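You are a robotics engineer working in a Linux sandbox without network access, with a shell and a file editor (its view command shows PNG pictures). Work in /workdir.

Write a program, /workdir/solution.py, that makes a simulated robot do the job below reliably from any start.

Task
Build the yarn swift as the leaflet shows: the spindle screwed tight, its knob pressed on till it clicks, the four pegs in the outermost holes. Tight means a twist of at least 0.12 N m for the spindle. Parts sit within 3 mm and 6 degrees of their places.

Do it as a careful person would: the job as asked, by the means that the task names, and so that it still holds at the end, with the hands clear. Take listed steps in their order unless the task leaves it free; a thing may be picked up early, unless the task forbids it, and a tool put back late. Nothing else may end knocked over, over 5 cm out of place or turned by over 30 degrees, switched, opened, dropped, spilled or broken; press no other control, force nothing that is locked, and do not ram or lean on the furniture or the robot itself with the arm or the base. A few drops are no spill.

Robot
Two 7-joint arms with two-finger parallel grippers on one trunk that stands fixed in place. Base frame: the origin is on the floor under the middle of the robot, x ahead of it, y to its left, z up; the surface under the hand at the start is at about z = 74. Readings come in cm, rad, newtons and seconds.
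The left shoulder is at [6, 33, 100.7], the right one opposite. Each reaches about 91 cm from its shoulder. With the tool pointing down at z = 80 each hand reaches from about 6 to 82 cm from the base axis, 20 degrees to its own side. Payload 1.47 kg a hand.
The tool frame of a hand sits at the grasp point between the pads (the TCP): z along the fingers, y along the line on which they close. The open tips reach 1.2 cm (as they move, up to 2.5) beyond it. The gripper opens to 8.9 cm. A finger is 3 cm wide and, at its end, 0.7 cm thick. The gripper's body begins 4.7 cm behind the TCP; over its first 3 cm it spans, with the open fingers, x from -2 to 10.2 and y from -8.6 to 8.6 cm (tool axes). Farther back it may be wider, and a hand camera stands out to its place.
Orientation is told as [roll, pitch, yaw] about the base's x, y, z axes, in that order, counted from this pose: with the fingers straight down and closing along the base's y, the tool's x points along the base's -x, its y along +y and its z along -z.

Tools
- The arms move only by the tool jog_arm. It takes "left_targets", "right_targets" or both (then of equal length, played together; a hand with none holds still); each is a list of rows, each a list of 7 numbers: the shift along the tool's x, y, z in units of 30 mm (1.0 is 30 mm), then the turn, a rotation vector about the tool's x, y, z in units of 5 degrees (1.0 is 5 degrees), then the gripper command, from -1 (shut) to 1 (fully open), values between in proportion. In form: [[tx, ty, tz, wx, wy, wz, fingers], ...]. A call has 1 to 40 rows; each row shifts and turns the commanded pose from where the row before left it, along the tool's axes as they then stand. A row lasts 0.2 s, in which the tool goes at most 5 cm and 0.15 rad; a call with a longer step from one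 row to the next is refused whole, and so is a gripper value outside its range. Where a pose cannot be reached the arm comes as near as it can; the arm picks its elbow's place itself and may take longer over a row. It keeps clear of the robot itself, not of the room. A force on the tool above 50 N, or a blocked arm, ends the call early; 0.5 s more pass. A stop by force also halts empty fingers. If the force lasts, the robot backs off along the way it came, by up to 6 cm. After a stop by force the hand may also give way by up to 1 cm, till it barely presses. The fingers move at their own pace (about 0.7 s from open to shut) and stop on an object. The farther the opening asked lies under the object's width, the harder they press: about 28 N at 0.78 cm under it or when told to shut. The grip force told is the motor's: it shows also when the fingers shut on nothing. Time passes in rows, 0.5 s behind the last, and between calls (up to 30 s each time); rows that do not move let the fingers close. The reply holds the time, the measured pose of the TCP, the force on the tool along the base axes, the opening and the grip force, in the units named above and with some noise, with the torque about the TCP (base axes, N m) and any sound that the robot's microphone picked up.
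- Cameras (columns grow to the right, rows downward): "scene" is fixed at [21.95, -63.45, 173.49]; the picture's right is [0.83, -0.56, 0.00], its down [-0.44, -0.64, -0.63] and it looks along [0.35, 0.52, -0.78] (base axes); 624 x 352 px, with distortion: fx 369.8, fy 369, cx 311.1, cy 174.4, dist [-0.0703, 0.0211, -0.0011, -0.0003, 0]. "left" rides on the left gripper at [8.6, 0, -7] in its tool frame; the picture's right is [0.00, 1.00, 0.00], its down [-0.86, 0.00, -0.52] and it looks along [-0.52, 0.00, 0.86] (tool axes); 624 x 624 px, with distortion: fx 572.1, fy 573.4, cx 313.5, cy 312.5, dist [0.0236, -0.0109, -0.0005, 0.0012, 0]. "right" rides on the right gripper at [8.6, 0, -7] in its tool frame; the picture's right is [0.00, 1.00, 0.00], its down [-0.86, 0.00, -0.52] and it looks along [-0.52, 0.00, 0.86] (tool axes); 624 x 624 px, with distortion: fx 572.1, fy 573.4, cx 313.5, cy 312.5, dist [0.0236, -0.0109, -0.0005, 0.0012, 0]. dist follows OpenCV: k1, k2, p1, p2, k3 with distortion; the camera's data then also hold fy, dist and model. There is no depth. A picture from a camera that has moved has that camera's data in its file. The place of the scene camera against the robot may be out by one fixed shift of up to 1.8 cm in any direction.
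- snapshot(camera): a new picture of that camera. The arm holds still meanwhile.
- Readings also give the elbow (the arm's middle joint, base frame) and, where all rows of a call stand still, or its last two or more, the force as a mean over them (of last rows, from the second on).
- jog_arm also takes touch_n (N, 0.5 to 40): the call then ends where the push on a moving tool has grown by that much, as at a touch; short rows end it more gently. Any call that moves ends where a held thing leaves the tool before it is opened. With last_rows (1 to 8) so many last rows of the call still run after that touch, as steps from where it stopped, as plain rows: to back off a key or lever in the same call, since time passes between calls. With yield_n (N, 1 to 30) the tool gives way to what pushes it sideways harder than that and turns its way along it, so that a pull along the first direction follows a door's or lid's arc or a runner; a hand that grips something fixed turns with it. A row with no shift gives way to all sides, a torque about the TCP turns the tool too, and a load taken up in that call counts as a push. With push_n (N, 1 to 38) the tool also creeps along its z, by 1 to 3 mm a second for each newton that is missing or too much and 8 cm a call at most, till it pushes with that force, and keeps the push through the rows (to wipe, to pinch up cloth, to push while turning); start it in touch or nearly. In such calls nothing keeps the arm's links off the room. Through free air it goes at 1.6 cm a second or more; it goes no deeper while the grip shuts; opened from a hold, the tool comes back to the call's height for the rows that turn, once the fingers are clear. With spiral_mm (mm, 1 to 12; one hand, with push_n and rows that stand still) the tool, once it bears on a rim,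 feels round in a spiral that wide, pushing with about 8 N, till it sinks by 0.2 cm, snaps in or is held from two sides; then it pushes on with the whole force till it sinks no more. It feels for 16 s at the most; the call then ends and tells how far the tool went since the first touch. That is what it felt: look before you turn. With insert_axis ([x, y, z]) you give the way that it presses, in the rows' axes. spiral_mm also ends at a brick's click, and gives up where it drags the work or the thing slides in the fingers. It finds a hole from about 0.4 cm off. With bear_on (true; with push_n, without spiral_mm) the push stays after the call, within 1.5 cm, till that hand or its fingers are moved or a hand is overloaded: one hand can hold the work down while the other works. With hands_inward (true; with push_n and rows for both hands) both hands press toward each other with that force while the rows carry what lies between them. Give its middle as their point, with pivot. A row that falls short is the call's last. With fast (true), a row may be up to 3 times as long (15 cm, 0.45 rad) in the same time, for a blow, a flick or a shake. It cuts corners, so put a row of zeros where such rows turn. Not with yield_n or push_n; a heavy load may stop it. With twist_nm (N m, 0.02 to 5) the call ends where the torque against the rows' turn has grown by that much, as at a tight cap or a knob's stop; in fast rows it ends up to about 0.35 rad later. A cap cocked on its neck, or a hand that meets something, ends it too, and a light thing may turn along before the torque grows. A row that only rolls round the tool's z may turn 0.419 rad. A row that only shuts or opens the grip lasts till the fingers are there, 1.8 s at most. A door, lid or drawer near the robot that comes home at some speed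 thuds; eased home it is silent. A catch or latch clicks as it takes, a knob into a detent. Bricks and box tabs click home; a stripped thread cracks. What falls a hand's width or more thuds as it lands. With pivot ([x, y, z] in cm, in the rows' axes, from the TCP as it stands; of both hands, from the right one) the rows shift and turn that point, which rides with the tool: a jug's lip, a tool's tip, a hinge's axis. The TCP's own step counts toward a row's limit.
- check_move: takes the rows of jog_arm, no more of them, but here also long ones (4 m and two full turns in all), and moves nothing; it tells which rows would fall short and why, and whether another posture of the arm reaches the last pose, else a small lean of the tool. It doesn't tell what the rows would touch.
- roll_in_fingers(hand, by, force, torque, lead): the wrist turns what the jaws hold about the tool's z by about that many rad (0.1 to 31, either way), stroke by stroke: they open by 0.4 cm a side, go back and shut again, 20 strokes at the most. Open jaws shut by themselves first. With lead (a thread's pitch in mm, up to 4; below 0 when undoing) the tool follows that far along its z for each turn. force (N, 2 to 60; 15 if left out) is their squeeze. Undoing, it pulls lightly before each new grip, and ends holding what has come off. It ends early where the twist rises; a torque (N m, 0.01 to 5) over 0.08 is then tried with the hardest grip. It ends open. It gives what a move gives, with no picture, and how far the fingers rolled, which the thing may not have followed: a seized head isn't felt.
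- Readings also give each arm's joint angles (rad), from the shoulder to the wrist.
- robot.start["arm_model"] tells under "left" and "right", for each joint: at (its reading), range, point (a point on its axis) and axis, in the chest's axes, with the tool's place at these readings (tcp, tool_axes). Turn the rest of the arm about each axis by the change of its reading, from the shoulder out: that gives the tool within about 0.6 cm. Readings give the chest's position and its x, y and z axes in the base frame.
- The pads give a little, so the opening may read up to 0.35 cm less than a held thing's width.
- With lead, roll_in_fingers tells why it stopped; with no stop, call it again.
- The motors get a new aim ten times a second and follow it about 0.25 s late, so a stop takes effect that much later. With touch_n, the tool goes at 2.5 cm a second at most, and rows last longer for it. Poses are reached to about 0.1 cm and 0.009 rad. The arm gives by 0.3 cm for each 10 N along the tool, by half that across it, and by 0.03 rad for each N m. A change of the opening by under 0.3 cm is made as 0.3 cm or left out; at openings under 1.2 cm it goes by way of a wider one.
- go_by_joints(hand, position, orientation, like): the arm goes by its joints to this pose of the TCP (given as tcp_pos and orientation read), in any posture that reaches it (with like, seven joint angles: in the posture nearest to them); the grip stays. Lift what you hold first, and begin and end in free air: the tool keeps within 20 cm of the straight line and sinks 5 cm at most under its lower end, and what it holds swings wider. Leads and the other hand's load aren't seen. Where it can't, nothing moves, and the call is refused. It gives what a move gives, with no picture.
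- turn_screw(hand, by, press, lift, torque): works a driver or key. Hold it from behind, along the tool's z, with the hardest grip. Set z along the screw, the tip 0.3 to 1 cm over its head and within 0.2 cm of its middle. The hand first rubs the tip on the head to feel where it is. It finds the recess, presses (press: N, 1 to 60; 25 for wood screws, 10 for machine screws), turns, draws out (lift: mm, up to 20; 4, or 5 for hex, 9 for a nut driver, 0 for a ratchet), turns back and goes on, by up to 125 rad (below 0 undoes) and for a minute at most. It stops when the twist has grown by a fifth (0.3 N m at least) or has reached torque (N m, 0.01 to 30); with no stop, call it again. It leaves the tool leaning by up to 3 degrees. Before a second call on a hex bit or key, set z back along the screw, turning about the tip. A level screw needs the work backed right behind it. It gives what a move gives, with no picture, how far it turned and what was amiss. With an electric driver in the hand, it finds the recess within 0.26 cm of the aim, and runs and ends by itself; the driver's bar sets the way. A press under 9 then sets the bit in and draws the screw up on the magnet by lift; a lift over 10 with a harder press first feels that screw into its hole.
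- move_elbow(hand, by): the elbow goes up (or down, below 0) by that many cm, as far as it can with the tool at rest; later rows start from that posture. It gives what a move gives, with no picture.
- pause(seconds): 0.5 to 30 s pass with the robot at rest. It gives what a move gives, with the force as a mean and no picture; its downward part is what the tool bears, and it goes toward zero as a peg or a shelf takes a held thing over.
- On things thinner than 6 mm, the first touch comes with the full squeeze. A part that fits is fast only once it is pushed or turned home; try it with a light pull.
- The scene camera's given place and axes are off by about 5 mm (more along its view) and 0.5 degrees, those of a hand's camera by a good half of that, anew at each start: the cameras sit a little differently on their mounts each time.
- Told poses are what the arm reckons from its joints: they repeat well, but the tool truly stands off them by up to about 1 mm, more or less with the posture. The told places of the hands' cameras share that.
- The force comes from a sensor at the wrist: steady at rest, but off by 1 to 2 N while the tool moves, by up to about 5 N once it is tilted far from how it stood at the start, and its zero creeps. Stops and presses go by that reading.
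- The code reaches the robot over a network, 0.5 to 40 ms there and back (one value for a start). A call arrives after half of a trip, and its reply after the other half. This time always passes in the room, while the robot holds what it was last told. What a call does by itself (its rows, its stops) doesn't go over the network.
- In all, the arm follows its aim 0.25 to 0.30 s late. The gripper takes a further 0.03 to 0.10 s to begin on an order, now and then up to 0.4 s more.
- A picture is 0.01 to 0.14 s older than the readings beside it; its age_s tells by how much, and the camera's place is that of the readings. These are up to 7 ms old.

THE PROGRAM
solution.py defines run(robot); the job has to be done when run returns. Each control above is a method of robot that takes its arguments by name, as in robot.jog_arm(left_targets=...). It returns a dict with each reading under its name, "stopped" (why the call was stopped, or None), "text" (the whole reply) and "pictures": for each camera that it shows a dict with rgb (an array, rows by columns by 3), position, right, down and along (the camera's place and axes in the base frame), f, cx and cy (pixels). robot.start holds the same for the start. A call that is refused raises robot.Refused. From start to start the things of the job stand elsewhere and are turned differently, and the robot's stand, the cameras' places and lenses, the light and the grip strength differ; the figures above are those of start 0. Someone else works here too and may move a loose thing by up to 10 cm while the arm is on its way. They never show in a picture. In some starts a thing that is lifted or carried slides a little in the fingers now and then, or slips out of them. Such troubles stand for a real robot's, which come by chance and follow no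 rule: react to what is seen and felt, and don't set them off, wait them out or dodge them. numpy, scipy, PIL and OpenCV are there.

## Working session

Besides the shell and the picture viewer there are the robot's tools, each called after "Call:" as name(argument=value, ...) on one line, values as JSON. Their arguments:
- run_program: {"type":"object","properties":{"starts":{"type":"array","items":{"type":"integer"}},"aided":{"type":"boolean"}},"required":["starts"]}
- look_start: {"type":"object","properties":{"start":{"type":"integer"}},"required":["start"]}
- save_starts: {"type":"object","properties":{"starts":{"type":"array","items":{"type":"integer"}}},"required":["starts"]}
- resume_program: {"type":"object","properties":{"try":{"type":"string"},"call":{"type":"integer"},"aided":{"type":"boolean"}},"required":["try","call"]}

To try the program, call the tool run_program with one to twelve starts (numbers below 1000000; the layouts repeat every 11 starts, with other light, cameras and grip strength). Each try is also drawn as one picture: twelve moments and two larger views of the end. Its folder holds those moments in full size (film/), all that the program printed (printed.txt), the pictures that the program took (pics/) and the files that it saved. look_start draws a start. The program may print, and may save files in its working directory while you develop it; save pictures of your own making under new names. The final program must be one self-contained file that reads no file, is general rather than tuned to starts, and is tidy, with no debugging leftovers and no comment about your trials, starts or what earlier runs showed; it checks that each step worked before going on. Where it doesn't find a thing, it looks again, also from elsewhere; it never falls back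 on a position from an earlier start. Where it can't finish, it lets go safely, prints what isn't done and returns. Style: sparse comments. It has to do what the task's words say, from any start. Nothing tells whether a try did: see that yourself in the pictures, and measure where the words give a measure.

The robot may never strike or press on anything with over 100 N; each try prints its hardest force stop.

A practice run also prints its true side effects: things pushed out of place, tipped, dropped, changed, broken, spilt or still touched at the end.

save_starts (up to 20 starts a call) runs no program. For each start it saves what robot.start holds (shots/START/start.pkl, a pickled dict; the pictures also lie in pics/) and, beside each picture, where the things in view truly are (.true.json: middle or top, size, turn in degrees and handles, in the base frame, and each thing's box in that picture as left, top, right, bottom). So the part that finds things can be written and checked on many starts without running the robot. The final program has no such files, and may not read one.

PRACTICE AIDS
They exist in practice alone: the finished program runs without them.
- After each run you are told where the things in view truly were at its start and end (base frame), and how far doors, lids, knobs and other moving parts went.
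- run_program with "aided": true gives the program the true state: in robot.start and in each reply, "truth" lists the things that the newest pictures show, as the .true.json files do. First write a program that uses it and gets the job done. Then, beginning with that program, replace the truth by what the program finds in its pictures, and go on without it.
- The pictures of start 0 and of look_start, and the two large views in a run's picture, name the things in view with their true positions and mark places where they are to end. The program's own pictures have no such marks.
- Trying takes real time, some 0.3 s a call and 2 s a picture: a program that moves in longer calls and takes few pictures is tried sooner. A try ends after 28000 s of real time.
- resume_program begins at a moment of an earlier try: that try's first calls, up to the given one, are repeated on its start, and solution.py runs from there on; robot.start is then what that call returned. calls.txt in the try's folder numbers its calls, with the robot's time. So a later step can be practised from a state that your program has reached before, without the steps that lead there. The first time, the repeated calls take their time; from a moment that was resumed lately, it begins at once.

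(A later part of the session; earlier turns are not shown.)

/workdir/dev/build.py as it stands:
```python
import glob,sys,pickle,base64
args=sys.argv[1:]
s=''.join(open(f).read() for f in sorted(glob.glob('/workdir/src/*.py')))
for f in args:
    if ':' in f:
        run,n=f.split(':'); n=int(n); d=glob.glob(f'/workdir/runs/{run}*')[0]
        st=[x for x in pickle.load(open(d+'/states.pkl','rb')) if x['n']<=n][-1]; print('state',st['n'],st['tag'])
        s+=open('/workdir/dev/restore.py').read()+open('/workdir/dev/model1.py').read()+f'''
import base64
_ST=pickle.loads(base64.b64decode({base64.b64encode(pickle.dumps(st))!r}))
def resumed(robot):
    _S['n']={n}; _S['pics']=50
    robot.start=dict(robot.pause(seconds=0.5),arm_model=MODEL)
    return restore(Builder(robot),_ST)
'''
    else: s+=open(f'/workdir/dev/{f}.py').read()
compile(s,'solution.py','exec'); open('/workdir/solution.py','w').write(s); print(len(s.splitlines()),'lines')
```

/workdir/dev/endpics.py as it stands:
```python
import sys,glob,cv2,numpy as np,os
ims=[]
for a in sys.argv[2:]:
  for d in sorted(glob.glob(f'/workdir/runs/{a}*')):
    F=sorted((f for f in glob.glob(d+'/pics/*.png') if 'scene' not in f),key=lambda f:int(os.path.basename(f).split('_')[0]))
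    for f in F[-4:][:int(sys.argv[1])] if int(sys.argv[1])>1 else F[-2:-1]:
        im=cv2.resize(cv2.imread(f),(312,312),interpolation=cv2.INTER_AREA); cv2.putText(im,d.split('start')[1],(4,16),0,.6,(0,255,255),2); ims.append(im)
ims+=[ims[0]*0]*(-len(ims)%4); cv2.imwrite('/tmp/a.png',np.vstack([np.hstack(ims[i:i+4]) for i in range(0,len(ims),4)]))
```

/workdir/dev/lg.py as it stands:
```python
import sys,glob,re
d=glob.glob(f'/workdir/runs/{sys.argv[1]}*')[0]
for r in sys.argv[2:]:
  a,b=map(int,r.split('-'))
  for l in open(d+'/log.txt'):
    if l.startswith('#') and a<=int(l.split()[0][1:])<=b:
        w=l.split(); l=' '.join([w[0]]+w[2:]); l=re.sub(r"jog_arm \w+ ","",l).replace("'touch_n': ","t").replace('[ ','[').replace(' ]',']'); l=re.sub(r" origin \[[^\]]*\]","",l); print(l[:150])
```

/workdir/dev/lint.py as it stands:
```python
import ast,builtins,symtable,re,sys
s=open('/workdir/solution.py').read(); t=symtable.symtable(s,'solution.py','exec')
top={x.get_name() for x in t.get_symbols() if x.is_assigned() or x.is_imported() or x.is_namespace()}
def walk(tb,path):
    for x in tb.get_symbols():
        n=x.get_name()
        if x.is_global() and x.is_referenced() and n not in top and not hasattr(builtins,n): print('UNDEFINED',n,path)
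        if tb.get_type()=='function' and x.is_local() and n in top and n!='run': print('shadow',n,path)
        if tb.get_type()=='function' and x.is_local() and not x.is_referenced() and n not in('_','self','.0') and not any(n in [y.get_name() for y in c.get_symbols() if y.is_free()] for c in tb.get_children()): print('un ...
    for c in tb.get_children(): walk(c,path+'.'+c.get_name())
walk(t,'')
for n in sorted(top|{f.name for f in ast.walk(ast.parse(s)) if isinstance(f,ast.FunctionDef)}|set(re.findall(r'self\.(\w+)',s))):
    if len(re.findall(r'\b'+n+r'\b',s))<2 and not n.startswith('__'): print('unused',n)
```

```bash
cd /workdir && for d in runs/040*; do echo -n "${d##*start}: "; grep -h "twist_nm" $d/log.txt | tail -2 | sed -E "s/.*twist_nm': ([0-9.]{4,5})[0-9]*\}(.*) p (\[[^]]*\]).* T (\[[^]]*\]).*/\1 \2 T\4/" | sed 's/: the torque.* T\[/ T[/' | tr '\n' '|'; echo; done; cat dev/x7.py; cat dev/x4.py
```

```text
80: 0.08  row 25  T[-0.03, 0.01, -0.05]|0.19  row 11  T[-0.02, 0.21, 0.01]|
81: 0.09  row 25  T[-0.07, 0.03, -0.02]|0.19  row 11  T[-0.04, 0.12, -0.09]|
82: 0.09  row 25  T[0.0, -0.02, -0.03]|0.180  row 9  T[0.02, -0.26, 0.0]|
83: 0.09  row 25  T[-0.06, 0.0, -0.04]|0.19  row 17  T[-0.06, 0.02, -0.05]|
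84: 0.08  row 23  T[-0.04, 0.01, -0.04]|0.17  row 13  T[0.01, -0.15, 0.02]|
85: 0.08  row 25  T[-0.03, 0.01, -0.03]|0.25  row 14  T[-0.03, 0.2, -0.06]|
86: 0.09  row 24  T[0.03, -0.02, -0.06]|0.23  row 19  T[0.02, -0.07, -0.03]|
87: 0.072  row 23  T[0.04, 0.0, -0.03]|0.16  row 15  T[0.01, 0.14, -0.03]|
88: 0.09  row 24  T[-0.05, 0.01, -0.05]|0.19  row 13  T[-0.04, -0.11, -0.03]|
89: 0.08  row 26  T[0.07, -0.05, 0.0]|#197 1081s      jog_arm right 40 {'push_n': 8, 'twist_nm': 0.2} row 11 : the torque grew by the amount asked; the  p [64.9  -2.75 80.28] F [-0.7 -0.3  0.2] T [0.03, -0.03, -0.08] w 2.95 |
90: 0.09  row 25  T[0.05, 0.0, -0.08]|0.210  row 18  T[0.1, -0.07, -0.09]|


def _run(robot):
    c = resumed(robot)
    c.reading = robot.pause(seconds=0.5)
    arm = min(c.arms, key=lambda a: a.pose.p[2])
    def yaws():
        T = {t['name']: t for cam in (arm.name, 'scene') for t in robot.snapshot(camera=cam)['truth']}
        return ' '.join(f"{k[-5:]}{T[k]['yaw']}" for k in ('spindle', 'cross foot') if k in T)
    zero = np.mean([robot.pause(seconds=0.5)[arm.name + '_torque'][2] for _ in range(3)])
    arm.fingers(0)
    arm.follow([], 6, push_n=13)
    y0, out = arm.pose.yaw, [yaws()]
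    for i in range(12):
        arm.follow([arm.pose @ level([0, 0, 0], k * DEG) for k in (1,)], push_n=13, bear_on=True)
        out.append(f"{wrap(arm.pose.yaw - y0) / DEG:.0f}:{arm.read('torque')[2] - zero:.2f}" + (f' [{yaws()}]' if i % 3 == 2 else ''))
        if c.heard: out.append(c.heard[:40]); break
    print(' '.join(out))
    arm.fingers(4.6)


# practice only: lets two parts go in mid air near the swift, to try the recovery
_rng = np.random.default_rng(int(time.time() * 1e3) % 2 ** 31)
_due = {'peg': int(_rng.integers(0, 4)), str(_rng.choice(['crank pin', 'crank pin', 'crank grip', 'hub disc', 'knob'])): 0}
_leave = Builder.leave
def _sab(c, arm, station):
    k = arm.held.kind
    if k in _due and station.support in c.base + c.rotor and station.entry:
        _due[k] -= 1
        if _due[k] < 0:
            del _due[k]
            seat = c.aim(arm, station)
            for _ in range(30):
                goal = arm.pose.moved(_rng.uniform(2.5, 7) * heading(_rng.uniform(0, 6.3)) + _rng.uniform(0, 2) * Z)
                if arm.room(line(arm.pose, goal), c.but(arm.held)).min() > 0.3 and arm.reaches(*stack([goal]))[0]: break
            arm.run(line(arm.pose, goal), still=2)
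            t, arm.held = arm.held, None; _log('DROP', k, t.middle)
            arm.fingers(arm.span + 1.5); c.lose(t)
            raise Trouble('dropped on purpose')
    return _leave(c, arm, station)
Builder.leave = _sab
```

```bash
cd /workdir && for s in 035_start74 040_start82 040_start87; do grep -h "twist_nm" runs/$s/log.txt | tail -1 | cut -c1-60; done; n=$(grep -h "twist_nm" runs/040_start87/log.txt | tail -1 | sed 's/#\([0-9]*\).*/\1/'); python3 dev/build.py wrap 040_start87:$((n+2)) x7; echo $((n+2)); cat runs/039*/printed.txt | head -5; cat runs/038*/printed.txt | head -5
```

```text
#177 1069s      jog_arm left 40 {'push_n': 7, 'twist_nm': 0.
#182 971s      jog_arm left 40 {'push_n': 8, 'twist_nm': 0.1
#165 947s      jog_arm left 40 {'push_n': 8, 'twist_nm': 0.1
state 112 inspect
2450 lines
167
indle123.0  foot-178.0 -1:0.14 -1:0.11 -3:0.11 [indle122.0  foot-178.0] -3:0.06 -5:0.08 -6:0.03 [indle122.0  foot-178.0] -7:0.05 -8:0.08 -9:0.13 [indle122.0  foot-178.0] -10:0.18 -10:0.19 -11:0.24 [indle122.0  foot-178.0]
calls 240 real 861 cpu 1
-1:0.20 -3:0.25 -5:0.30 -7:0.33 [indle-131.0  foot180.0] -9:0.37 -11:0.54 -12:1.11 -15:0.20 [indle-137.0  foot176.0] -16:1.03 -17:1.45 -19:1.57 -23:0.35 [indle-137.0  foot176.0] -25:0.36 -27:0.34 -29:0.34 -31:0.31 [indle-137.0  foot176.0] -33:0.30 -35:0.28 -37:0.25 -39:0.22 [indle-137.0  foot176.0] -41:0.33 -43:0.39 -45:0.49 -47:0.54 [indle-138.0  foot176.0] -49:0.58 -51:0.48 -53:0.43 -55:0.41 [indle-140.0  foot176.0] -57:0.45 -59:0.47 -61:0.33 -63:0.36 [indle-140.0  foot176.0] -65:0.25 -67:0.24 -69:0.27 -71:0.11 [indle-140.0  foot176.0] -73:0.18 -75:0.25 -77:0.38 -79:0.49 [indle-140.0  foot176.0]
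calls 247 real 338 cpu 1
```

Call:
resume_program(try="040_start87", call=167, aided=true)

```text
start 87: the program ran to its end; ended at 376 s after 30 calls; force stops 0; side effects: swi cross is still touched; picture: runs/041_start87/film.png
truly, at the start (base frame, cm): cross foot middle [62.5, 35.0, 76.1], turned -90.0 degrees; glide washer middle [78.4, -2.6, 75.3], turned 71.0 degrees; blue swift arm middle [52.5, 29.5, 75.8], turned -90.0 degrees; white swift arm middle [52.5, -15.5, 75.8], turned -90.0 degrees; hub disc middle [65.4, -24.2, 75.3], turned 10.0 degrees; skein peg middle [69.8, -1.7, 79.7], turned -79.0 degrees; skein peg middle [71.7, -33.0, 79.7], turned -27.0 degrees; skein peg middle [70.3, -25.6, 79.7], turned -78.0 degrees; skein peg middle [64.1, -15.8, 79.7], turned -99.0 degrees; crank pin middle [72.1, 36.8, 78.0], turned -159.0 degrees; crank grip middle [70.0, 44.6, 76.7], turned 57.0 degrees; spindle middle [77.4, 22.3, 76.2], turned 140.0 degrees; spindle knob middle [68.2, -18.3, 76.1], turned 86.0 degrees; swift foot middle [65.0, 7.0, 76.1], turned -90.0 degrees; swift work board middle [65.0, 7.0, 75.4], turned -90.0 degrees
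truly, at the end (base frame, cm): cross foot middle [65.0, 7.0, 76.1], turned -180.0 degrees; glide washer middle [78.4, -2.6, 75.3], turned 71.0 degrees; blue swift arm middle [52.5, 29.5, 75.8], turned -90.0 degrees; white swift arm middle [52.5, -15.5, 75.8], turned -90.0 degrees; hub disc middle [65.4, -24.2, 75.3], turned 10.0 degrees; skein peg middle [69.8, -1.7, 79.7], turned -79.0 degrees; skein peg middle [71.7, -33.0, 79.7], turned -27.0 degrees; skein peg middle [70.3, -25.6, 79.7], turned -78.0 degrees; skein peg middle [64.1, -15.8, 79.7], turned -99.0 degrees; spindle middle [65.0, 7.0, 79.2], turned 101.0 degrees; spindle knob middle [68.2, -18.3, 76.1], turned 86.0 degrees; swift foot middle [65.0, 7.0, 76.1], turned -90.0 degrees; swift work board middle [65.0, 7.0, 75.4], turned -90.0 degrees; swift leaflet middle [93.6, 7.8, 87.3], turned -89.0 degrees
indle104.0  foot-180.0 -0:0.11 -1:0.13 -3:0.08 [indle104.0  foot-180.0] -4:0.09 -4:0.09 -6:0.16 [indle104.0  foot-180.0] -6:0.19 -8:0.22 -8:0.20 [indle103.0  foot-180.0] -9:0.20 -10:0.22 -11:0.26 [indle101.0  foot-180.0]
calls 197 real 786 cpu 1
```

```bash
cd /workdir && ls runs | tail -3 && diff /tmp/src_r040/i_job.py src/i_job.py; python3 dev/build.py wrap 040_start82:184 x7
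```

```text
040_start89
040_start90
041_start87
217,219c217
<                 if left < 0.65:
<                     arm.run([arm.pose.moved(0.12 * Z)], still=3)
<                 return left < 0.65
---
>                 return False
state 130 inspect
2450 lines
```

Call:
resume_program(try="040_start82", call=184, aided=true)

```text
start 82: the program ran to its end; ended at 409 s after 30 calls; force stops 0; side effects: swi cross is still touched; picture: runs/042_start82/film.png
truly, at the start (base frame, cm): cross foot middle [62.5, 40.0, 76.1], turned -90.0 degrees; glide washer middle [71.0, 7.9, 75.3], turned -9.0 degrees; blue swift arm middle [52.5, 34.5, 75.8], turned -90.0 degrees; white swift arm middle [49.2, -12.8, 75.8], turned -114.0 degrees; skein peg middle [78.0, 19.6, 79.7], turned 52.0 degrees; skein peg middle [60.6, -28.7, 79.7], turned 124.0 degrees; skein peg middle [79.9, -19.4, 79.7], turned 180.0 degrees; skein peg middle [77.5, -34.2, 75.1], turned 11.0 degrees; crank pin middle [81.0, 52.0, 78.0], turned -172.0 degrees; crank grip middle [68.6, 49.8, 76.7], turned -146.0 degrees; spindle middle [71.7, 20.1, 76.1], turned -21.0 degrees; swift foot middle [65.0, 12.0, 76.1], turned -90.0 degrees; swift work board middle [65.0, 12.0, 75.4], turned -90.0 degrees
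truly, at the end (base frame, cm): cross foot middle [65.0, 12.2, 76.1], turned -178.0 degrees; glide washer middle [42.6, -4.0, 74.4], turned -39.0 degrees; blue swift arm middle [52.5, 34.5, 75.8], turned -90.0 degrees; white swift arm middle [49.2, -12.8, 75.8], turned -114.0 degrees; hub disc middle [65.4, -12.6, 75.6], turned -35.0 degrees; skein peg middle [78.0, 19.6, 79.7], turned 52.0 degrees; crank pin middle [81.0, 52.0, 78.0], turned -172.0 degrees; crank grip middle [68.6, 49.8, 76.7], turned -146.0 degrees; spindle middle [65.0, 12.1, 79.2], turned -161.0 degrees; swift foot middle [65.0, 12.1, 76.1], turned -89.0 degrees; swift work board middle [65.0, 12.0, 75.4], turned -90.0 degrees; swift leaflet middle [92.7, 12.0, 87.3], turned -90.0 degrees
indle-153.0  foot-178.0 -1:0.20 -1:0.22 -2:0.24 [indle-155.0  foot-178.0] -3:0.26 -4:0.28 -5:0.29 [indle-157.0  foot-178.0] -6:0.30 -7:0.32 -8:0.33 [indle-160.0  foot-178.0] -9:0.33 -10:0.36 -11:0.37 [indle-161.0  foot-178.0]
calls 214 real 707 cpu 1
```

```bash
cd /workdir && python3 dev/build.py && python3 dev/lint.py | grep -v -E "shadow (i|x|y|side|radius) |unused local"; grep -n -E "open\(|pickle|truth|print\(" solution.py; rm -rf /tmp/src_r043; cp -r src /tmp/src_r043; cp solution.py /workdir/dev/final_r043.py; md5sum solution.py
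```

```text
2315 lines
1850:                print(f"Trying again: {trouble}.")
2311:        print("The yarn swift is built.")
2314:        print(f"Stopped: {trouble}. Not done: {undone}.")
cc6a867404294d1736fda55c45541a57  solution.py
```

Call:
run_program(starts=[91,92,93,94,95,96,97,98,99,100,101])

```text
start 91: the program ran to its end; ended at 1250 s after 655 calls; force stops 0; side effects: none; picture: runs/043_start91/film.png
truly, at the start (base frame, cm): cross foot middle [62.5, 35.0, 76.1], turned -90.0 degrees; glide washer middle [66.9, -13.9, 75.7], turned 107.0 degrees; blue swift arm middle [52.5, 29.5, 75.8], turned -90.0 degrees; white swift arm middle [43.3, -14.3, 75.6], turned 34.0 degrees; hub disc middle [81.1, -20.9, 75.3], turned 108.0 degrees; skein peg middle [80.3, -8.7, 79.7], turned -96.0 degrees; skein peg middle [70.3, -23.8, 79.7], turned 68.0 degrees; skein peg middle [68.0, -30.0, 76.0], turned -89.0 degrees; skein peg middle [79.3, -29.1, 79.7], turned -177.0 degrees; crank pin middle [67.4, 47.6, 78.0], turned 19.0 degrees; crank grip middle [75.2, 38.0, 76.7], turned 2.0 degrees; spindle middle [76.7, 4.3, 76.1], turned 47.0 degrees; swift foot middle [65.0, 7.0, 76.1], turned -90.0 degrees; swift work board middle [65.0, 7.0, 75.4], turned -90.0 degrees
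truly, at the end (base frame, cm): cross foot middle [64.9, 7.1, 76.1], turned 179.0 degrees; blue swift arm middle [64.9, 7.1, 80.2], turned -45.0 degrees; white swift arm middle [64.9, 7.1, 80.2], turned -135.0 degrees; hub disc middle [64.9, 7.1, 81.5], turned 159.0 degrees; skein peg middle [76.0, 18.0, 84.3], turned -59.0 degrees; skein peg middle [53.9, -3.8, 84.3], turned 89.0 degrees; skein peg middle [54.0, 18.2, 84.3], turned -175.0 degrees; skein peg middle [75.8, -4.0, 84.3], turned -155.0 degrees; crank pin middle [60.6, 2.9, 82.6], turned -17.0 degrees; crank grip middle [60.6, 2.9, 83.7], turned -100.0 degrees; spindle knob middle [64.9, 7.0, 83.2], turned 51.0 degrees
The yarn swift is built.

start 92: the program ran to its end; ended at 1248 s after 669 calls; force stops 0; side effects: none; picture: runs/043_start92/film.png
truly, at the start (base frame, cm): cross foot middle [62.5, 30.0, 76.1], turned -90.0 degrees; glide washer middle [69.9, -18.3, 75.3], turned -22.0 degrees; blue swift arm middle [52.5, 24.5, 75.8], turned -90.0 degrees; white swift arm middle [43.2, -21.9, 75.4], turned 71.0 degrees; hub disc middle [81.2, -31.9, 75.3], turned 7.0 degrees; skein peg middle [70.6, -9.6, 79.7], turned -134.0 degrees; skein peg middle [64.5, -24.1, 80.3], turned 148.0 degrees; skein peg middle [82.6, -25.9, 78.8], turned -44.0 degrees; skein peg middle [75.6, -39.5, 78.8], turned 20.0 degrees; crank pin middle [68.0, 28.5, 78.0], turned 124.0 degrees; crank grip middle [78.8, 27.5, 76.7], turned -41.0 degrees; spindle middle [77.5, -0.1, 76.2], turned 144.0 degrees; spindle knob middle [68.7, -28.5, 76.1], turned -86.0 degrees; swift foot middle [65.0, 2.0, 76.1], turned -90.0 degrees; swift work board middle [65.0, 2.0, 75.4], turned -90.0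 degrees
truly, at the end (base frame, cm): cross foot middle [64.9, 2.1, 76.1], turned 2.0 degrees; blue swift arm middle [64.9, 2.1, 80.2], turned -43.0 degrees; white swift arm middle [64.9, 2.1, 80.2], turned -133.0 degrees; hub disc middle [64.9, 2.1, 81.5], turned 28.0 degrees; skein peg middle [75.6, 13.3, 84.3], turned -134.0 degrees; skein peg middle [54.2, -9.1, 84.3], turned -178.0 degrees; skein peg middle [53.6, 12.7, 84.3], turned -7.0 degrees; skein peg middle [76.2, -8.5, 84.3], turned 43.0 degrees; crank pin middle [60.8, -2.3, 82.6], turned 104.0 degrees; crank grip middle [60.8, -2.3, 83.7], turned -67.0 degrees; spindle knob middle [64.9, 2.0, 83.2], turned -41.0 degrees
The yarn swift is built.

start 93: the program ran to its end; ended at 1238 s after 630 calls; force stops 0; side effects: none; picture: runs/043_start93/film.png
truly, at the start (base frame, cm): cross foot middle [62.5, 40.0, 76.1], turned -90.0 degrees; glide washer middle [71.0, 7.9, 75.3], turned -9.0 degrees; blue swift arm middle [52.5, 34.5, 75.8], turned -90.0 degrees; white swift arm middle [49.2, -12.8, 75.8], turned -114.0 degrees; hub disc middle [65.4, -12.6, 75.6], turned -35.0 degrees; skein peg middle [78.0, 19.6, 79.7], turned 52.0 degrees; skein peg middle [60.6, -28.7, 79.7], turned 124.0 degrees; skein peg middle [79.9, -19.4, 79.7], turned 180.0 degrees; skein peg middle [77.5, -34.2, 75.1], turned 11.0 degrees; crank pin middle [81.0, 52.0, 78.0], turned -172.0 degrees; crank grip middle [68.6, 49.8, 76.7], turned -146.0 degrees; spindle middle [71.7, 20.1, 76.1], turned -21.0 degrees; spindle knob middle [70.2, -22.6, 76.1], turned -60.0 degrees; swift foot middle [65.0, 12.0, 76.1], turned -90.0 degrees
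truly, at the end (base frame, cm): cross foot middle [64.5, 12.0, 76.1], turned 179.0 degrees; blue swift arm middle [64.5, 12.0, 80.2], turned 134.0 degrees; white swift arm middle [64.5, 12.0, 80.2], turned -135.0 degrees; hub disc middle [64.5, 11.9, 81.5], turned -69.0 degrees; skein peg middle [75.4, 23.0, 84.3], turned 58.0 degrees; skein peg middle [53.6, 0.9, 84.3], turned 155.0 degrees; skein peg middle [53.8, 23.1, 84.3], turned -157.0 degrees; skein peg middle [75.3, 0.8, 84.3], turned -60.0 degrees; crank pin middle [60.3, 7.7, 82.6], turned 132.0 degrees; crank grip middle [60.3, 7.8, 83.7], turned 160.0 degrees; spindle knob middle [64.5, 11.9, 83.2], turned -32.0 degrees
Trying again: there is no room to set the peg down.
Trying again: the peg left the fingers.
The yarn swift is built.

start 94: the program ran to its end; ended at 1344 s after 675 calls; force stops 0; side effects: none; picture: runs/043_start94/film.png
truly, at the start (base frame, cm): cross foot middle [62.5, 25.0, 76.1], turned -90.0 degrees; glide washer middle [72.6, 4.0, 75.3], turned 91.0 degrees; blue swift arm middle [52.5, 19.5, 75.8], turned -90.0 degrees; white swift arm middle [57.2, -42.4, 75.8], turned -95.0 degrees; hub disc middle [70.6, -28.0, 75.3], turned -9.0 degrees; skein peg middle [74.3, -3.1, 79.7], turned 101.0 degrees; skein peg middle [64.8, -23.3, 76.2], turned -13.0 degrees; skein peg middle [81.6, -27.3, 79.7], turned 1.0 degrees; skein peg middle [82.6, -43.4, 78.8], turned -15.0 degrees; crank pin middle [73.0, 40.3, 77.1], turned -8.0 degrees; crank grip middle [66.7, 27.7, 76.7], turned -175.0 degrees; spindle middle [72.6, -9.5, 76.1], turned -64.0 degrees; spindle knob middle [66.9, -42.2, 76.1], turned 17.0 degrees; swift foot middle [65.0,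 -3.0, 76.1], turned -90.0 degrees; swift work board middle [65.0, -3.0, 75.4], turned -90.0 degrees
truly, at the end (base frame, cm): cross foot middle [65.1, -2.9, 76.1], turned 178.0 degrees; glide washer middle [65.1, -2.9, 78.9], turned 80.0 degrees; blue swift arm middle [65.2, -2.9, 80.2], turned -46.0 degrees; white swift arm middle [65.1, -2.9, 80.2], turned -135.0 degrees; hub disc middle [65.1, -2.9, 81.5], turned 41.0 degrees; skein peg middle [54.1, -13.8, 84.3], turned -19.0 degrees; skein peg middle [75.9, -14.0, 84.3], turned -1.0 degrees; crank pin middle [60.9, -7.1, 82.6], turned -96.0 degrees; crank grip middle [60.8, -7.1, 83.7], turned 139.0 degrees; spindle knob middle [65.2, -2.9, 83.2], turned 67.0 degrees
Trying again: the spindle does not keep still.
Trying again: there is no room to set the peg down.
Trying again: the peg left the fingers.
The yarn swift is built.

start 95: the program ran to its end; ended at 1236 s after 608 calls; force stops 0; side effects: none; picture: runs/043_start95/film.png
truly, at the start (base frame, cm): cross foot middle [66.7, 53.1, 76.0], turned -138.0 degrees; glide washer middle [61.6, -4.1, 75.8], turned 147.0 degrees; blue swift arm middle [52.5, 34.5, 75.8], turned -90.0 degrees; white swift arm middle [52.5, -10.5, 75.8], turned -90.0 degrees; hub disc middle [81.9, -25.3, 75.3], turned 146.0 degrees; skein peg middle [73.6, -2.2, 79.7], turned -179.0 degrees; skein peg middle [60.9, -19.1, 79.7], turned 11.0 degrees; skein peg middle [81.4, -18.1, 79.7], turned 100.0 degrees; skein peg middle [71.4, -16.3, 79.7], turned -10.0 degrees; crank pin middle [67.4, 36.0, 78.0], turned 155.0 degrees; crank grip middle [72.1, 37.3, 76.7], turned -74.0 degrees; spindle middle [69.8, 29.4, 76.2], turned -97.0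 degrees; spindle knob middle [63.8, -27.6, 76.1], turned -7.0 degrees; swift foot middle [65.0, 12.0, 76.1], turned -90.0 degrees; swift work board middle [65.0, 12.0, 75.4], turned -90.0 degrees
truly, at the end (base frame, cm): cross foot middle [65.0, 11.8, 76.1], turned -180.0 degrees; blue swift arm middle [65.0, 11.7, 80.2], turned 136.0 degrees; white swift arm middle [65.0, 11.7, 80.2], turned -133.0 degrees; hub disc middle [65.0, 11.7, 81.5], turned 169.0 degrees; skein peg middle [75.5, 23.1, 84.3], turned -109.0 degrees; skein peg middle [53.9, 22.5, 84.3], turned 53.0 degrees; skein peg middle [54.5, 0.3, 84.3], turned 92.0 degrees; skein peg middle [76.1, 0.9, 84.3], turned 7.0 degrees; crank pin middle [60.9, 7.2, 82.6], turned 135.0 degrees; crank grip middle [60.9, 7.2, 83.7], turned -103.0 degrees; spindle knob middle [65.0, 11.8, 83.2], turned 11.0 degrees
Trying again: the crank pin left the fingers.
The yarn swift is built.

start 96: the program ran to its end; ended at 1099 s after 583 calls; force stops 0; side effects: none; picture: runs/043_start96/film.png
truly, at the start (base frame, cm): cross foot middle [62.5, 40.0, 76.1], turned -90.0 degrees; glide washer middle [72.3, 6.4, 75.3], turned -111.0 degrees; blue swift arm middle [52.5, 34.5, 75.8], turned -90.0 degrees; white swift arm middle [48.4, -12.2, 75.8], turned 94.0 degrees; hub disc middle [80.7, -25.0, 75.3], turned 133.0 degrees; skein peg middle [69.1, -1.6, 77.0], turned -10.0 degrees; skein peg middle [70.6, -14.9, 79.7], turned -85.0 degrees; skein peg middle [83.0, -18.3, 78.8], turned -52.0 degrees; skein peg middle [71.2, -23.0, 79.7], turned 120.0 degrees; crank pin middle [69.7, 52.3, 78.0], turned 108.0 degrees; crank grip middle [70.4, 44.0, 76.7], turned -47.0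 degrees; spindle middle [71.7, 29.1, 76.1], turned -133.0 degrees; spindle knob middle [79.2, -12.1, 76.1], turned 137.0 degrees; swift foot middle [65.0, 12.0, 76.1], turned -90.0 degrees; swift work board middle [65.0, 12.0, 75.4], turned -90.0 degrees
truly, at the end (base frame, cm): cross foot middle [65.0, 11.8, 76.1], turned -179.0 degrees; blue swift arm middle [65.0, 11.8, 80.2], turned 136.0 degrees; white swift arm middle [65.0, 11.8, 80.2], turned -134.0 degrees; hub disc middle [65.0, 11.8, 81.5], turned 163.0 degrees; skein peg middle [53.8, 22.6, 84.3], turned -85.0 degrees; skein peg middle [75.8, 22.9, 84.3], turned -63.0 degrees; skein peg middle [54.2, 0.7, 84.3], turned -32.0 degrees; skein peg middle [76.2, 1.1, 84.3], turned 136.0 degrees; crank pin middle [60.8, 7.5, 82.6], turned 59.0 degrees; crank grip middle [60.7, 7.4, 83.7], turned -88.0 degrees; spindle knob middle [65.0, 11.8, 83.2], turned -179.0 degrees
The yarn swift is built.

start 97: the program ran to its end; ended at 1059 s after 566 calls; force stops 0; side effects: none; picture: runs/043_start97/film.png
truly, at the start (base frame, cm): cross foot middle [62.5, 25.0, 76.1], turned -90.0 degrees; glide washer middle [69.0, -20.5, 75.3], turned 114.0 degrees; blue swift arm middle [52.5, 19.5, 75.8], turned -90.0 degrees; white swift arm middle [48.4, -28.5, 75.8], turned -56.0 degrees; hub disc middle [82.3, -30.6, 75.2], turned -140.0 degrees; skein peg middle [75.2, 3.9, 79.7], turned 154.0 degrees; skein peg middle [62.0, -34.1, 79.7], turned -82.0 degrees; skein peg middle [79.2, -37.9, 79.7], turned -93.0 degrees; skein peg middle [70.7, -40.6, 79.7], turned -159.0 degrees; crank pin middle [77.3, 35.4, 78.0], turned 174.0 degrees; crank grip middle [68.7, 27.0, 76.7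], turned 67.0 degrees; spindle middle [69.5, 12.3, 76.1], turned 106.0 degrees; spindle knob middle [71.3, -27.1, 76.1], turned 19.0 degrees; swift foot middle [65.0, -3.0, 76.1], turned -90.0 degrees; swift work board middle [65.0, -3.0, 75.4], turned -90.0 degrees
truly, at the end (base frame, cm): cross foot middle [64.9, -3.0, 76.1], turned -1.0 degrees; glide washer middle [65.0, -3.0, 78.9], turned 137.0 degrees; blue swift arm middle [65.0, -3.0, 80.2], turned -45.0 degrees; white swift arm middle [65.0, -3.0, 80.2], turned -135.0 degrees; hub disc middle [65.0, -3.0, 81.5], turned -82.0 degrees; skein peg middle [75.9, 8.0, 84.3], turned 149.0 degrees; skein peg middle [54.1, -14.0, 84.3], turned -58.0 degrees; skein peg middle [75.9, -14.0, 84.3], turned -76.0 degrees; skein peg middle [54.1, 7.9, 84.3], turned -125.0 degrees; crank pin middle [60.8, -7.2, 82.6], turned 123.0 degrees; crank grip middle [60.8, -7.2, 83.7], turned 32.0 degrees; spindle knob middle [65.0, -3.0, 83.2], turned 51.0 degrees
The yarn swift is built.

start 98: the program ran to its end; ended at 1163 s after 651 calls; force stops 0; side effects: none; picture: runs/043_start98/film.png
truly, at the start (base frame, cm): cross foot middle [62.5, 35.0, 76.1], turned -90.0 degrees; glide washer middle [78.4, -2.6, 75.3], turned 71.0 degrees; blue swift arm middle [52.5, 29.5, 75.8], turned -90.0 degrees; white swift arm middle [52.5, -15.5, 75.8], turned -90.0 degrees; hub disc middle [65.4, -24.2, 75.3], turned 10.0 degrees; skein peg middle [69.8, -1.7, 79.7], turned -79.0 degrees; skein peg middle [71.7, -33.0, 79.7], turned -27.0 degrees; skein peg middle [70.3, -25.6, 79.7], turned -78.0 degrees; skein peg middle [64.1, -15.8, 79.7], turned -99.0 degrees; crank pin middle [72.1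, 36.8, 78.0], turned -159.0 degrees; crank grip middle [70.0, 44.6, 76.7], turned 57.0 degrees; spindle middle [77.4, 22.4, 76.2], turned 140.0 degrees; spindle knob middle [68.2, -18.3, 76.1], turned 86.0 degrees; swift foot middle [65.0, 7.0, 76.1], turned -90.0 degrees; swift work board middle [65.0, 7.0, 75.4], turned -90.0 degrees
truly, at the end (base frame, cm): cross foot middle [65.0, 6.9, 76.1], turned -179.0 degrees; blue swift arm middle [65.1, 6.9, 80.2], turned -44.0 degrees; white swift arm middle [65.1, 6.9, 80.2], turned -135.0 degrees; hub disc middle [65.1, 6.9, 81.5], turned 90.0 degrees; skein peg middle [76.3, -3.9, 84.3], turned -88.0 degrees; skein peg middle [53.9, 17.6, 84.3], turned 31.0 degrees; skein peg middle [54.1, -4.0, 84.3], turned -62.0 degrees; skein peg middle [76.1, 17.8, 84.3], turned -57.0 degrees; crank pin middle [60.8, 2.7, 82.6], turned 173.0 degrees; crank grip middle [60.8, 2.7, 83.7], turned 22.0 degrees; spindle knob middle [65.1, 6.9, 83.2], turned 160.0 degrees
The yarn swift is built.

start 99: the program ran to its end; ended at 1141 s after 604 calls; force stops 0; side effects: none; picture: runs/043_start99/film.png
truly, at the start (base frame, cm): cross foot middle [64.6, 30.6, 76.1], turned 80.0 degrees; glide washer middle [62.8, -19.2, 75.8], turned -37.0 degrees; blue swift arm middle [52.5, 19.5, 75.8], turned -90.0 degrees; white swift arm middle [52.0, -23.1, 75.8], turned 72.0 degrees; hub disc middle [68.7, -31.4, 75.3], turned 74.0 degrees; skein peg middle [78.9, -3.6, 79.7], turned -43.0 degrees; skein peg middle [70.0, -25.3, 79.7], turned 75.0 degrees; skein peg middle [79.0, -29.3, 79.7], turned 5.0 degrees; skein peg middle [68.4, -40.6, 79.7], turned -117.0 degrees; crank pin middle [74.4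, 36.6, 78.0], turned 73.0 degrees; crank grip middle [78.8, 40.9, 75.8], turned 77.0 degrees; spindle middle [71.0, 9.8, 76.2], turned -13.0 degrees; spindle knob middle [62.5, -48.7, 75.2], turned 168.0 degrees; swift foot middle [65.0, -3.0, 76.1], turned -90.0 degrees
truly, at the end (base frame, cm): cross foot middle [64.9, -3.1, 76.1], turned 0.0 degrees; glide washer middle [65.0, -3.0, 78.9], turned -78.0 degrees; blue swift arm middle [64.9, -3.0, 80.2], turned -44.0 degrees; white swift arm middle [64.9, -3.1, 80.2], turned -134.0 degrees; hub disc middle [65.0, -3.1, 81.5], turned 66.0 degrees; skein peg middle [75.7, 8.1, 84.3], turned -36.0 degrees; skein peg middle [76.0, -13.9, 84.3], turned 90.0 degrees; skein peg middle [53.9, 7.8, 84.3], turned 50.0 degrees; skein peg middle [54.2, -14.2, 84.3], turned -98.0 degrees; crank pin middle [60.8, -7.4, 82.6], turned 35.0 degrees; crank grip middle [60.8, -7.4, 83.7], turned 32.0 degrees; spindle knob middle [65.0, -3.0, 83.2], turned 103.0 degrees
The yarn swift is built.

start 100: the program ran to its end; ended at 1394 s after 695 calls; force stops 0; side effects: none; picture: runs/043_start100/film.png
truly, at the start (base frame, cm): cross foot middle [62.5, 25.0, 76.1], turned -90.0 degrees; glide washer middle [75.1, -9.1, 75.3], turned -67.0 degrees; blue swift arm middle [52.5, 19.5, 75.8], turned -90.0 degrees; white swift arm middle [52.5, -25.5, 75.8], turned -90.0 degrees; hub disc middle [69.8, -34.3, 75.3], turned -147.0 degrees; skein peg middle [70.6, -21.2, 79.7], turned 99.0 degrees; skein peg middle [64.0, -25.3, 76.1], turned -1.0 degrees; skein peg middle [68.0, -26.3, 79.7], turned -89.0 degrees; skein peg middle [68.9, -42.8, 79.7], turned -48.0 degrees; crank pin middle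 [70.7, 33.8, 78.0], turned -105.0 degrees; crank grip middle [67.2, 28.8, 76.7], turned 107.0 degrees; spindle middle [71.4, 6.6, 76.1], turned -176.0 degrees; spindle knob middle [81.1, -36.8, 76.1], turned -1.0 degrees; swift foot middle [65.0, -3.0, 76.1], turned -90.0 degrees; swift work board middle [65.0, -3.0, 75.4], turned -90.0 degrees
truly, at the end (base frame, cm): cross foot middle [65.1, -3.2, 76.1], turned 178.0 degrees; glide washer middle [65.1, -3.2, 78.9], turned -108.0 degrees; blue swift arm middle [65.2, -3.1, 80.2], turned 132.0 degrees; white swift arm middle [65.2, -3.1, 80.2], turned -137.0 degrees; hub disc middle [65.2, -3.2, 81.5], turned -77.0 degrees; skein peg middle [76.5, 7.5, 84.3], turned 165.0 degrees; skein peg middle [75.6, -14.7, 84.3], turned -125.0 degrees; skein peg middle [53.9, -13.8, 84.3], turned -93.0 degrees; skein peg middle [54.9, 8.4, 84.3], turned -25.0 degrees; crank pin middle [60.9, -7.3, 82.6], turned -152.0 degrees; crank grip middle [60.9, -7.4, 83.7], turned 68.0 degrees; spindle knob middle [65.2, -3.2, 83.2], turned 30.0 degrees
Trying again: the blue arm left the fingers.
Trying again: the blue arm left the fingers.
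Trying again: the white arm left the fingers.
Trying again: the peg left the fingers.
The yarn swift is built.

start 101: the program ran to its end; ended at 1067 s after 557 calls; force stops 0; side effects: none; picture: runs/043_start101/film.png
truly, at the start (base frame, cm): cross foot middle [62.3, 31.7, 76.1], turned 101.0 degrees; glide washer middle [74.4, -11.0, 75.3], turned -132.0 degrees; blue swift arm middle [52.5, 19.5, 75.8], turned -90.0 degrees; white swift arm middle [56.5, -43.9, 75.7], turned 85.0 degrees; hub disc middle [65.4, -41.7, 75.3], turned -39.0 degrees; skein peg middle [65.4, 11.6, 79.7], turned -93.0 degrees; skein peg middle [80.7, -44.8, 78.8], turned -120.0 degrees; skein peg middle [64.4, -36.2, 79.7], turned -141.0 degrees; skein peg middle [87.5, -33.4, 75.1], turned 115.0 degrees; crank pin middle [70.4, 29.2, 78.0], turned -114.0 degrees; crank grip middle [81.2, 25.6, 76.7], turned 38.0 degrees; spindle middle [73.8, 11.8, 76.1], turned -106.0 degrees; spindle knob middle [68.4, -26.3, 76.1], turned -174.0 degrees
truly, at the end (base frame, cm): cross foot middle [65.1, -2.8, 76.1], turned -180.0 degrees; glide washer middle [65.2, -2.8, 78.9], turned -122.0 degrees; blue swift arm middle [65.2, -2.8, 80.2], turned -45.0 degrees; white swift arm middle [65.2, -2.8, 80.2], turned -135.0 degrees; hub disc middle [65.2, -2.8, 81.5], turned -167.0 degrees; skein peg middle [76.1, 8.2, 84.3], turned -94.0 degrees; skein peg middle [76.1, -13.8, 84.3], turned -87.0 degrees; skein peg middle [54.3, -13.8, 84.3], turned -125.0 degrees; crank pin middle [61.0, -7.0, 82.6], turned -145.0 degrees; crank grip middle [61.0, -7.0, 83.7], turned 6.0 degrees; spindle knob middle [65.2, -2.8, 83.2], turned -149.0 degrees
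Trying again: the hub disc left the fingers.
The yarn swift is built.
```

```bash
cd /workdir && python3 dev/endpics.py 4 043_start94 043_start101 043_start93 043_start100; ls runs/043_start94 runs/043_start94/film | tr '\n' ' '
```

```text
runs/043_start94: calls.txt film film.png pics printed.txt solution.py  runs/043_start94/film: 00_0s.png 01_39s.png 02_108s.png 03_136s.png 04_209s.png 05_304s.png 06_427s.png 07_602s.png 08_831s.png 09_975s.png 10_1150s.png 11_1344s.png 
```

View /tmp/a.png

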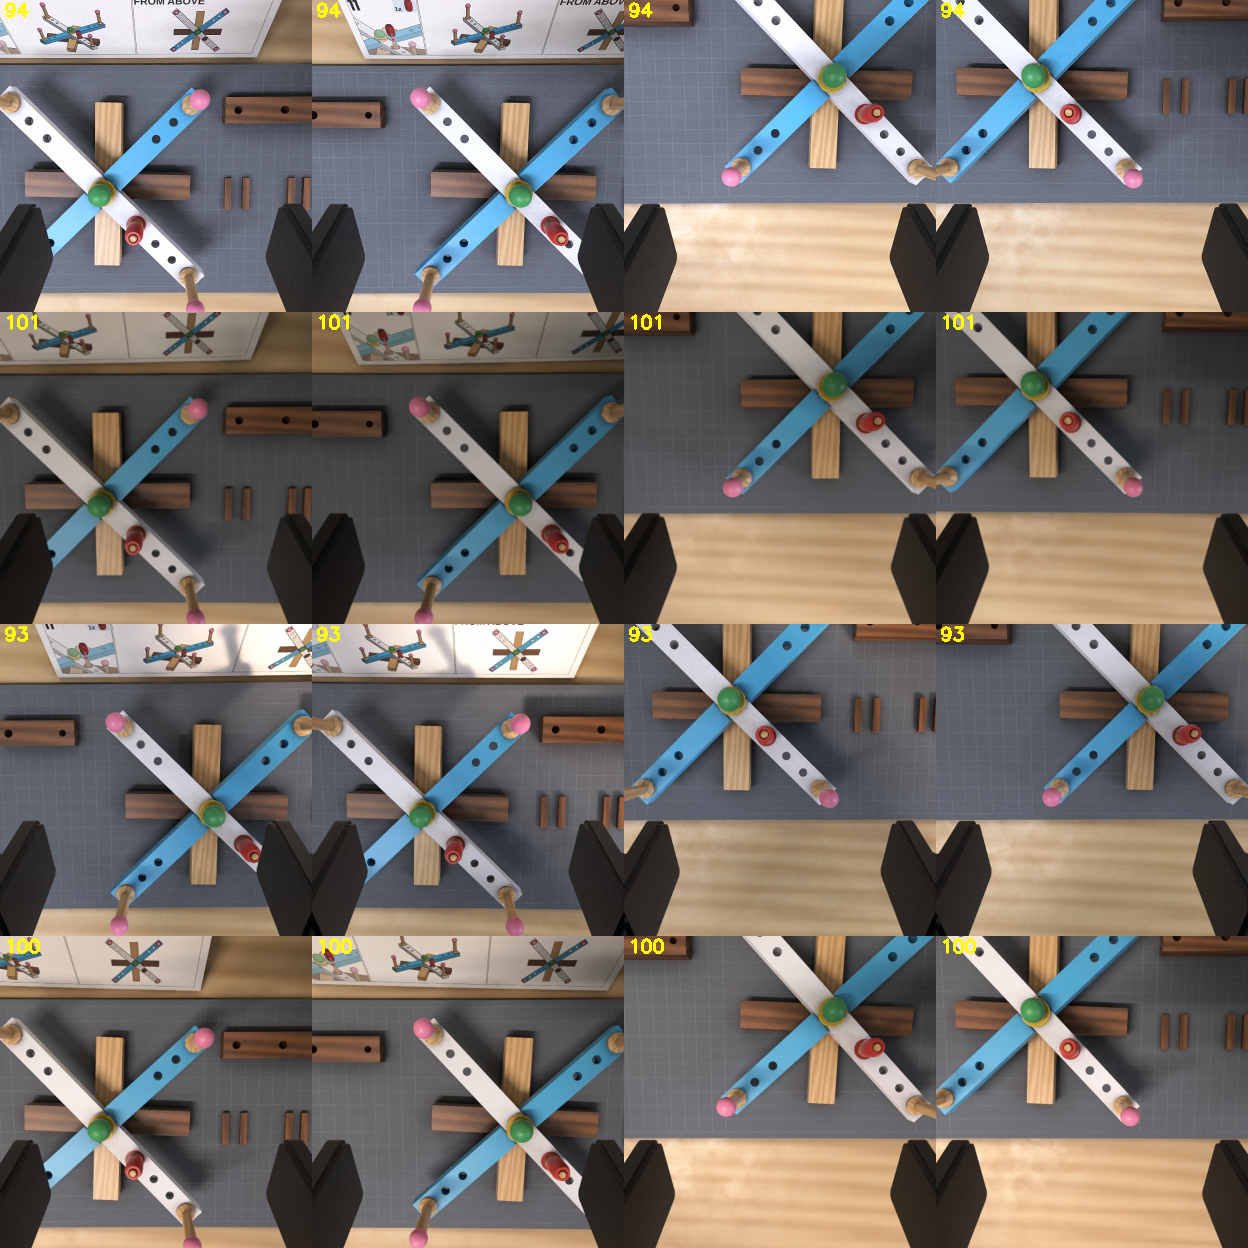

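View /workdir/runs/043_start94/film.png

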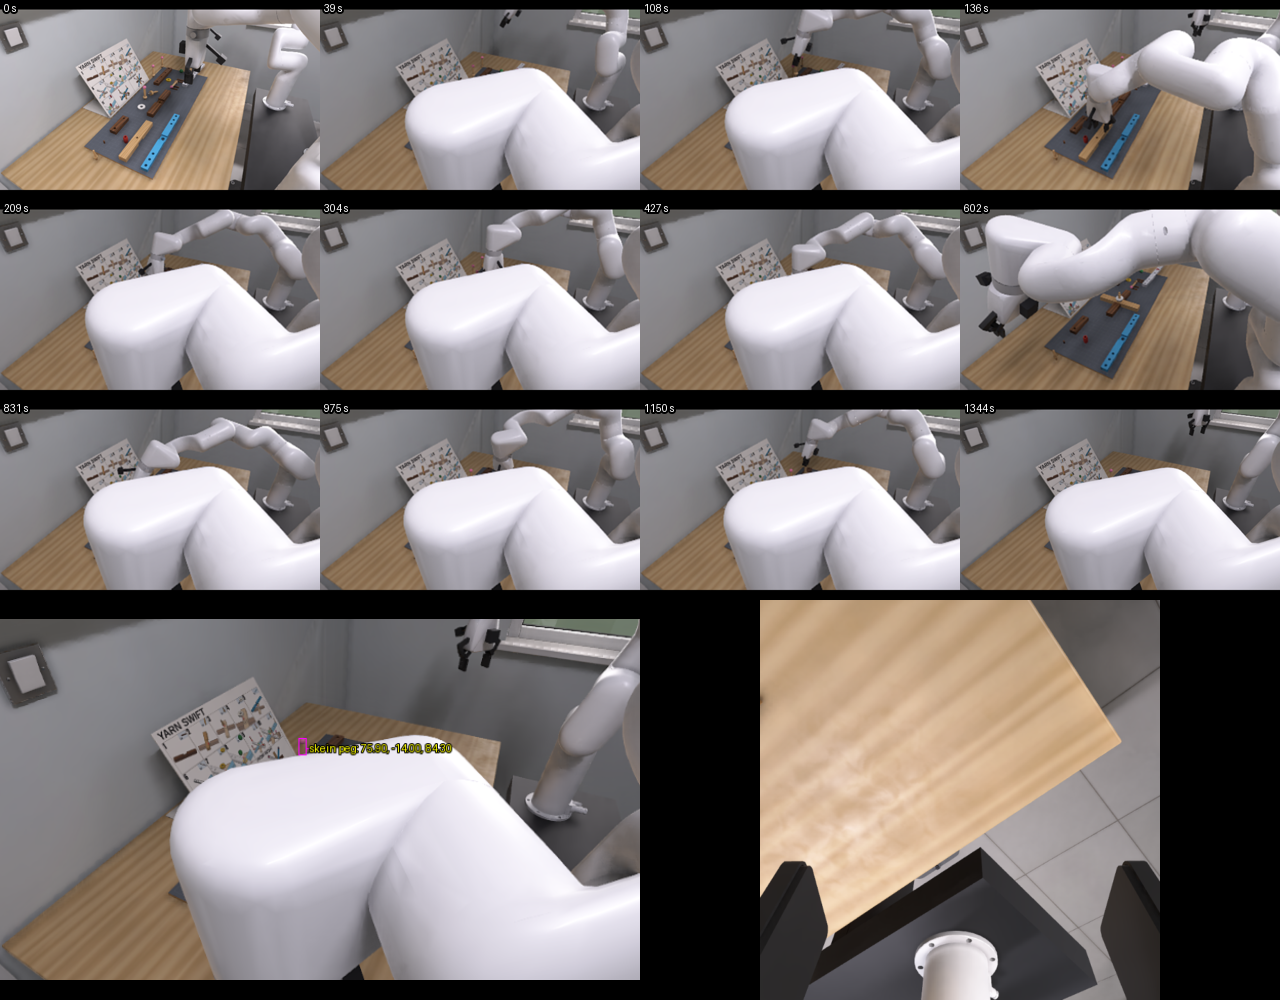

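```bash
cd /workdir && n=$(grep "no room" runs/035_start74/log.txt | head -1 | sed 's/#\([0-9]*\).*/\1/'); python3 dev/lg.py 035_start74 $((n-14))-$((n+22)) | cut -c1-165; for s in 93 94; do echo; echo $s; awk '{print $4}' runs/043_start$s/calls.txt | sort | uniq -c | tr '\n' ' '; ls runs/043_start$s/pics/*.png | wc -l; done
```

```text
#499 FOUND peg [60.4 0.32 75.99] tilt 92 q0.74
#499 plan peg 6.0 right w1.3 c0.8 lean17d yaw142 -> long rack via
#503 inspect right 2 offset [-0.26 0.05 -0.] peg q0.87 at [60.42 0.32 75.97]
#503 plan peg 4.5 right w1.3 c0.8 lean17d yaw142 -> long rack via
#507 taken w 1.27 grip 27.8
#511 hold peg mid [-0.22 0.01 -0.2] rot [0. -0.2 0.1] q0.74
#513 hold peg mid [-0.01 0. 0.] rot [0. 0. 0.] q0.75
#513 inspect right 2 offset [-0.13 0.05 0.1] foot
#513 aim shift [0. -0.05 -0.]
#513 TROUBLE in leave : there is no room to set the peg down
#513 REFUGE board [42.36 7.06 75.3]
#516 hold peg mid [-0.01 0. 0.01] rot [0. -0.2 0.] q0.62
#517 9 {} row 6 : the held thing left the tool p [41.93 11.8 78.72] F [0. 0. -0.1] T [0.0, 0.0, -0.02] w 0.0
#517 LOSE peg [41.8 11.92 76.92]
#517 TROUBLE in glide : the peg left the fingers
#525 FOUND peg [39.81 12.24 75.1] tilt 92 q0.71
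#525 plan peg 5.5 right w1.3 c0.8 lean32d yaw-62 -> long rack via
#529 inspect right 2 offset [-0.07 0. -0.08] peg q0.74 at [40.12 12.17 75.09]
#529 plan peg 3.9 right w1.3 c0.8 lean32d yaw-62 -> long rack via
#534 taken w 1.27 grip 28.0

93
      2 go_by_joints     495 jog_arm       2 move_elbow     131 snapshot 134

94
      2 go_by_joints     505 jog_arm       2 move_elbow     166 snapshot 169
```

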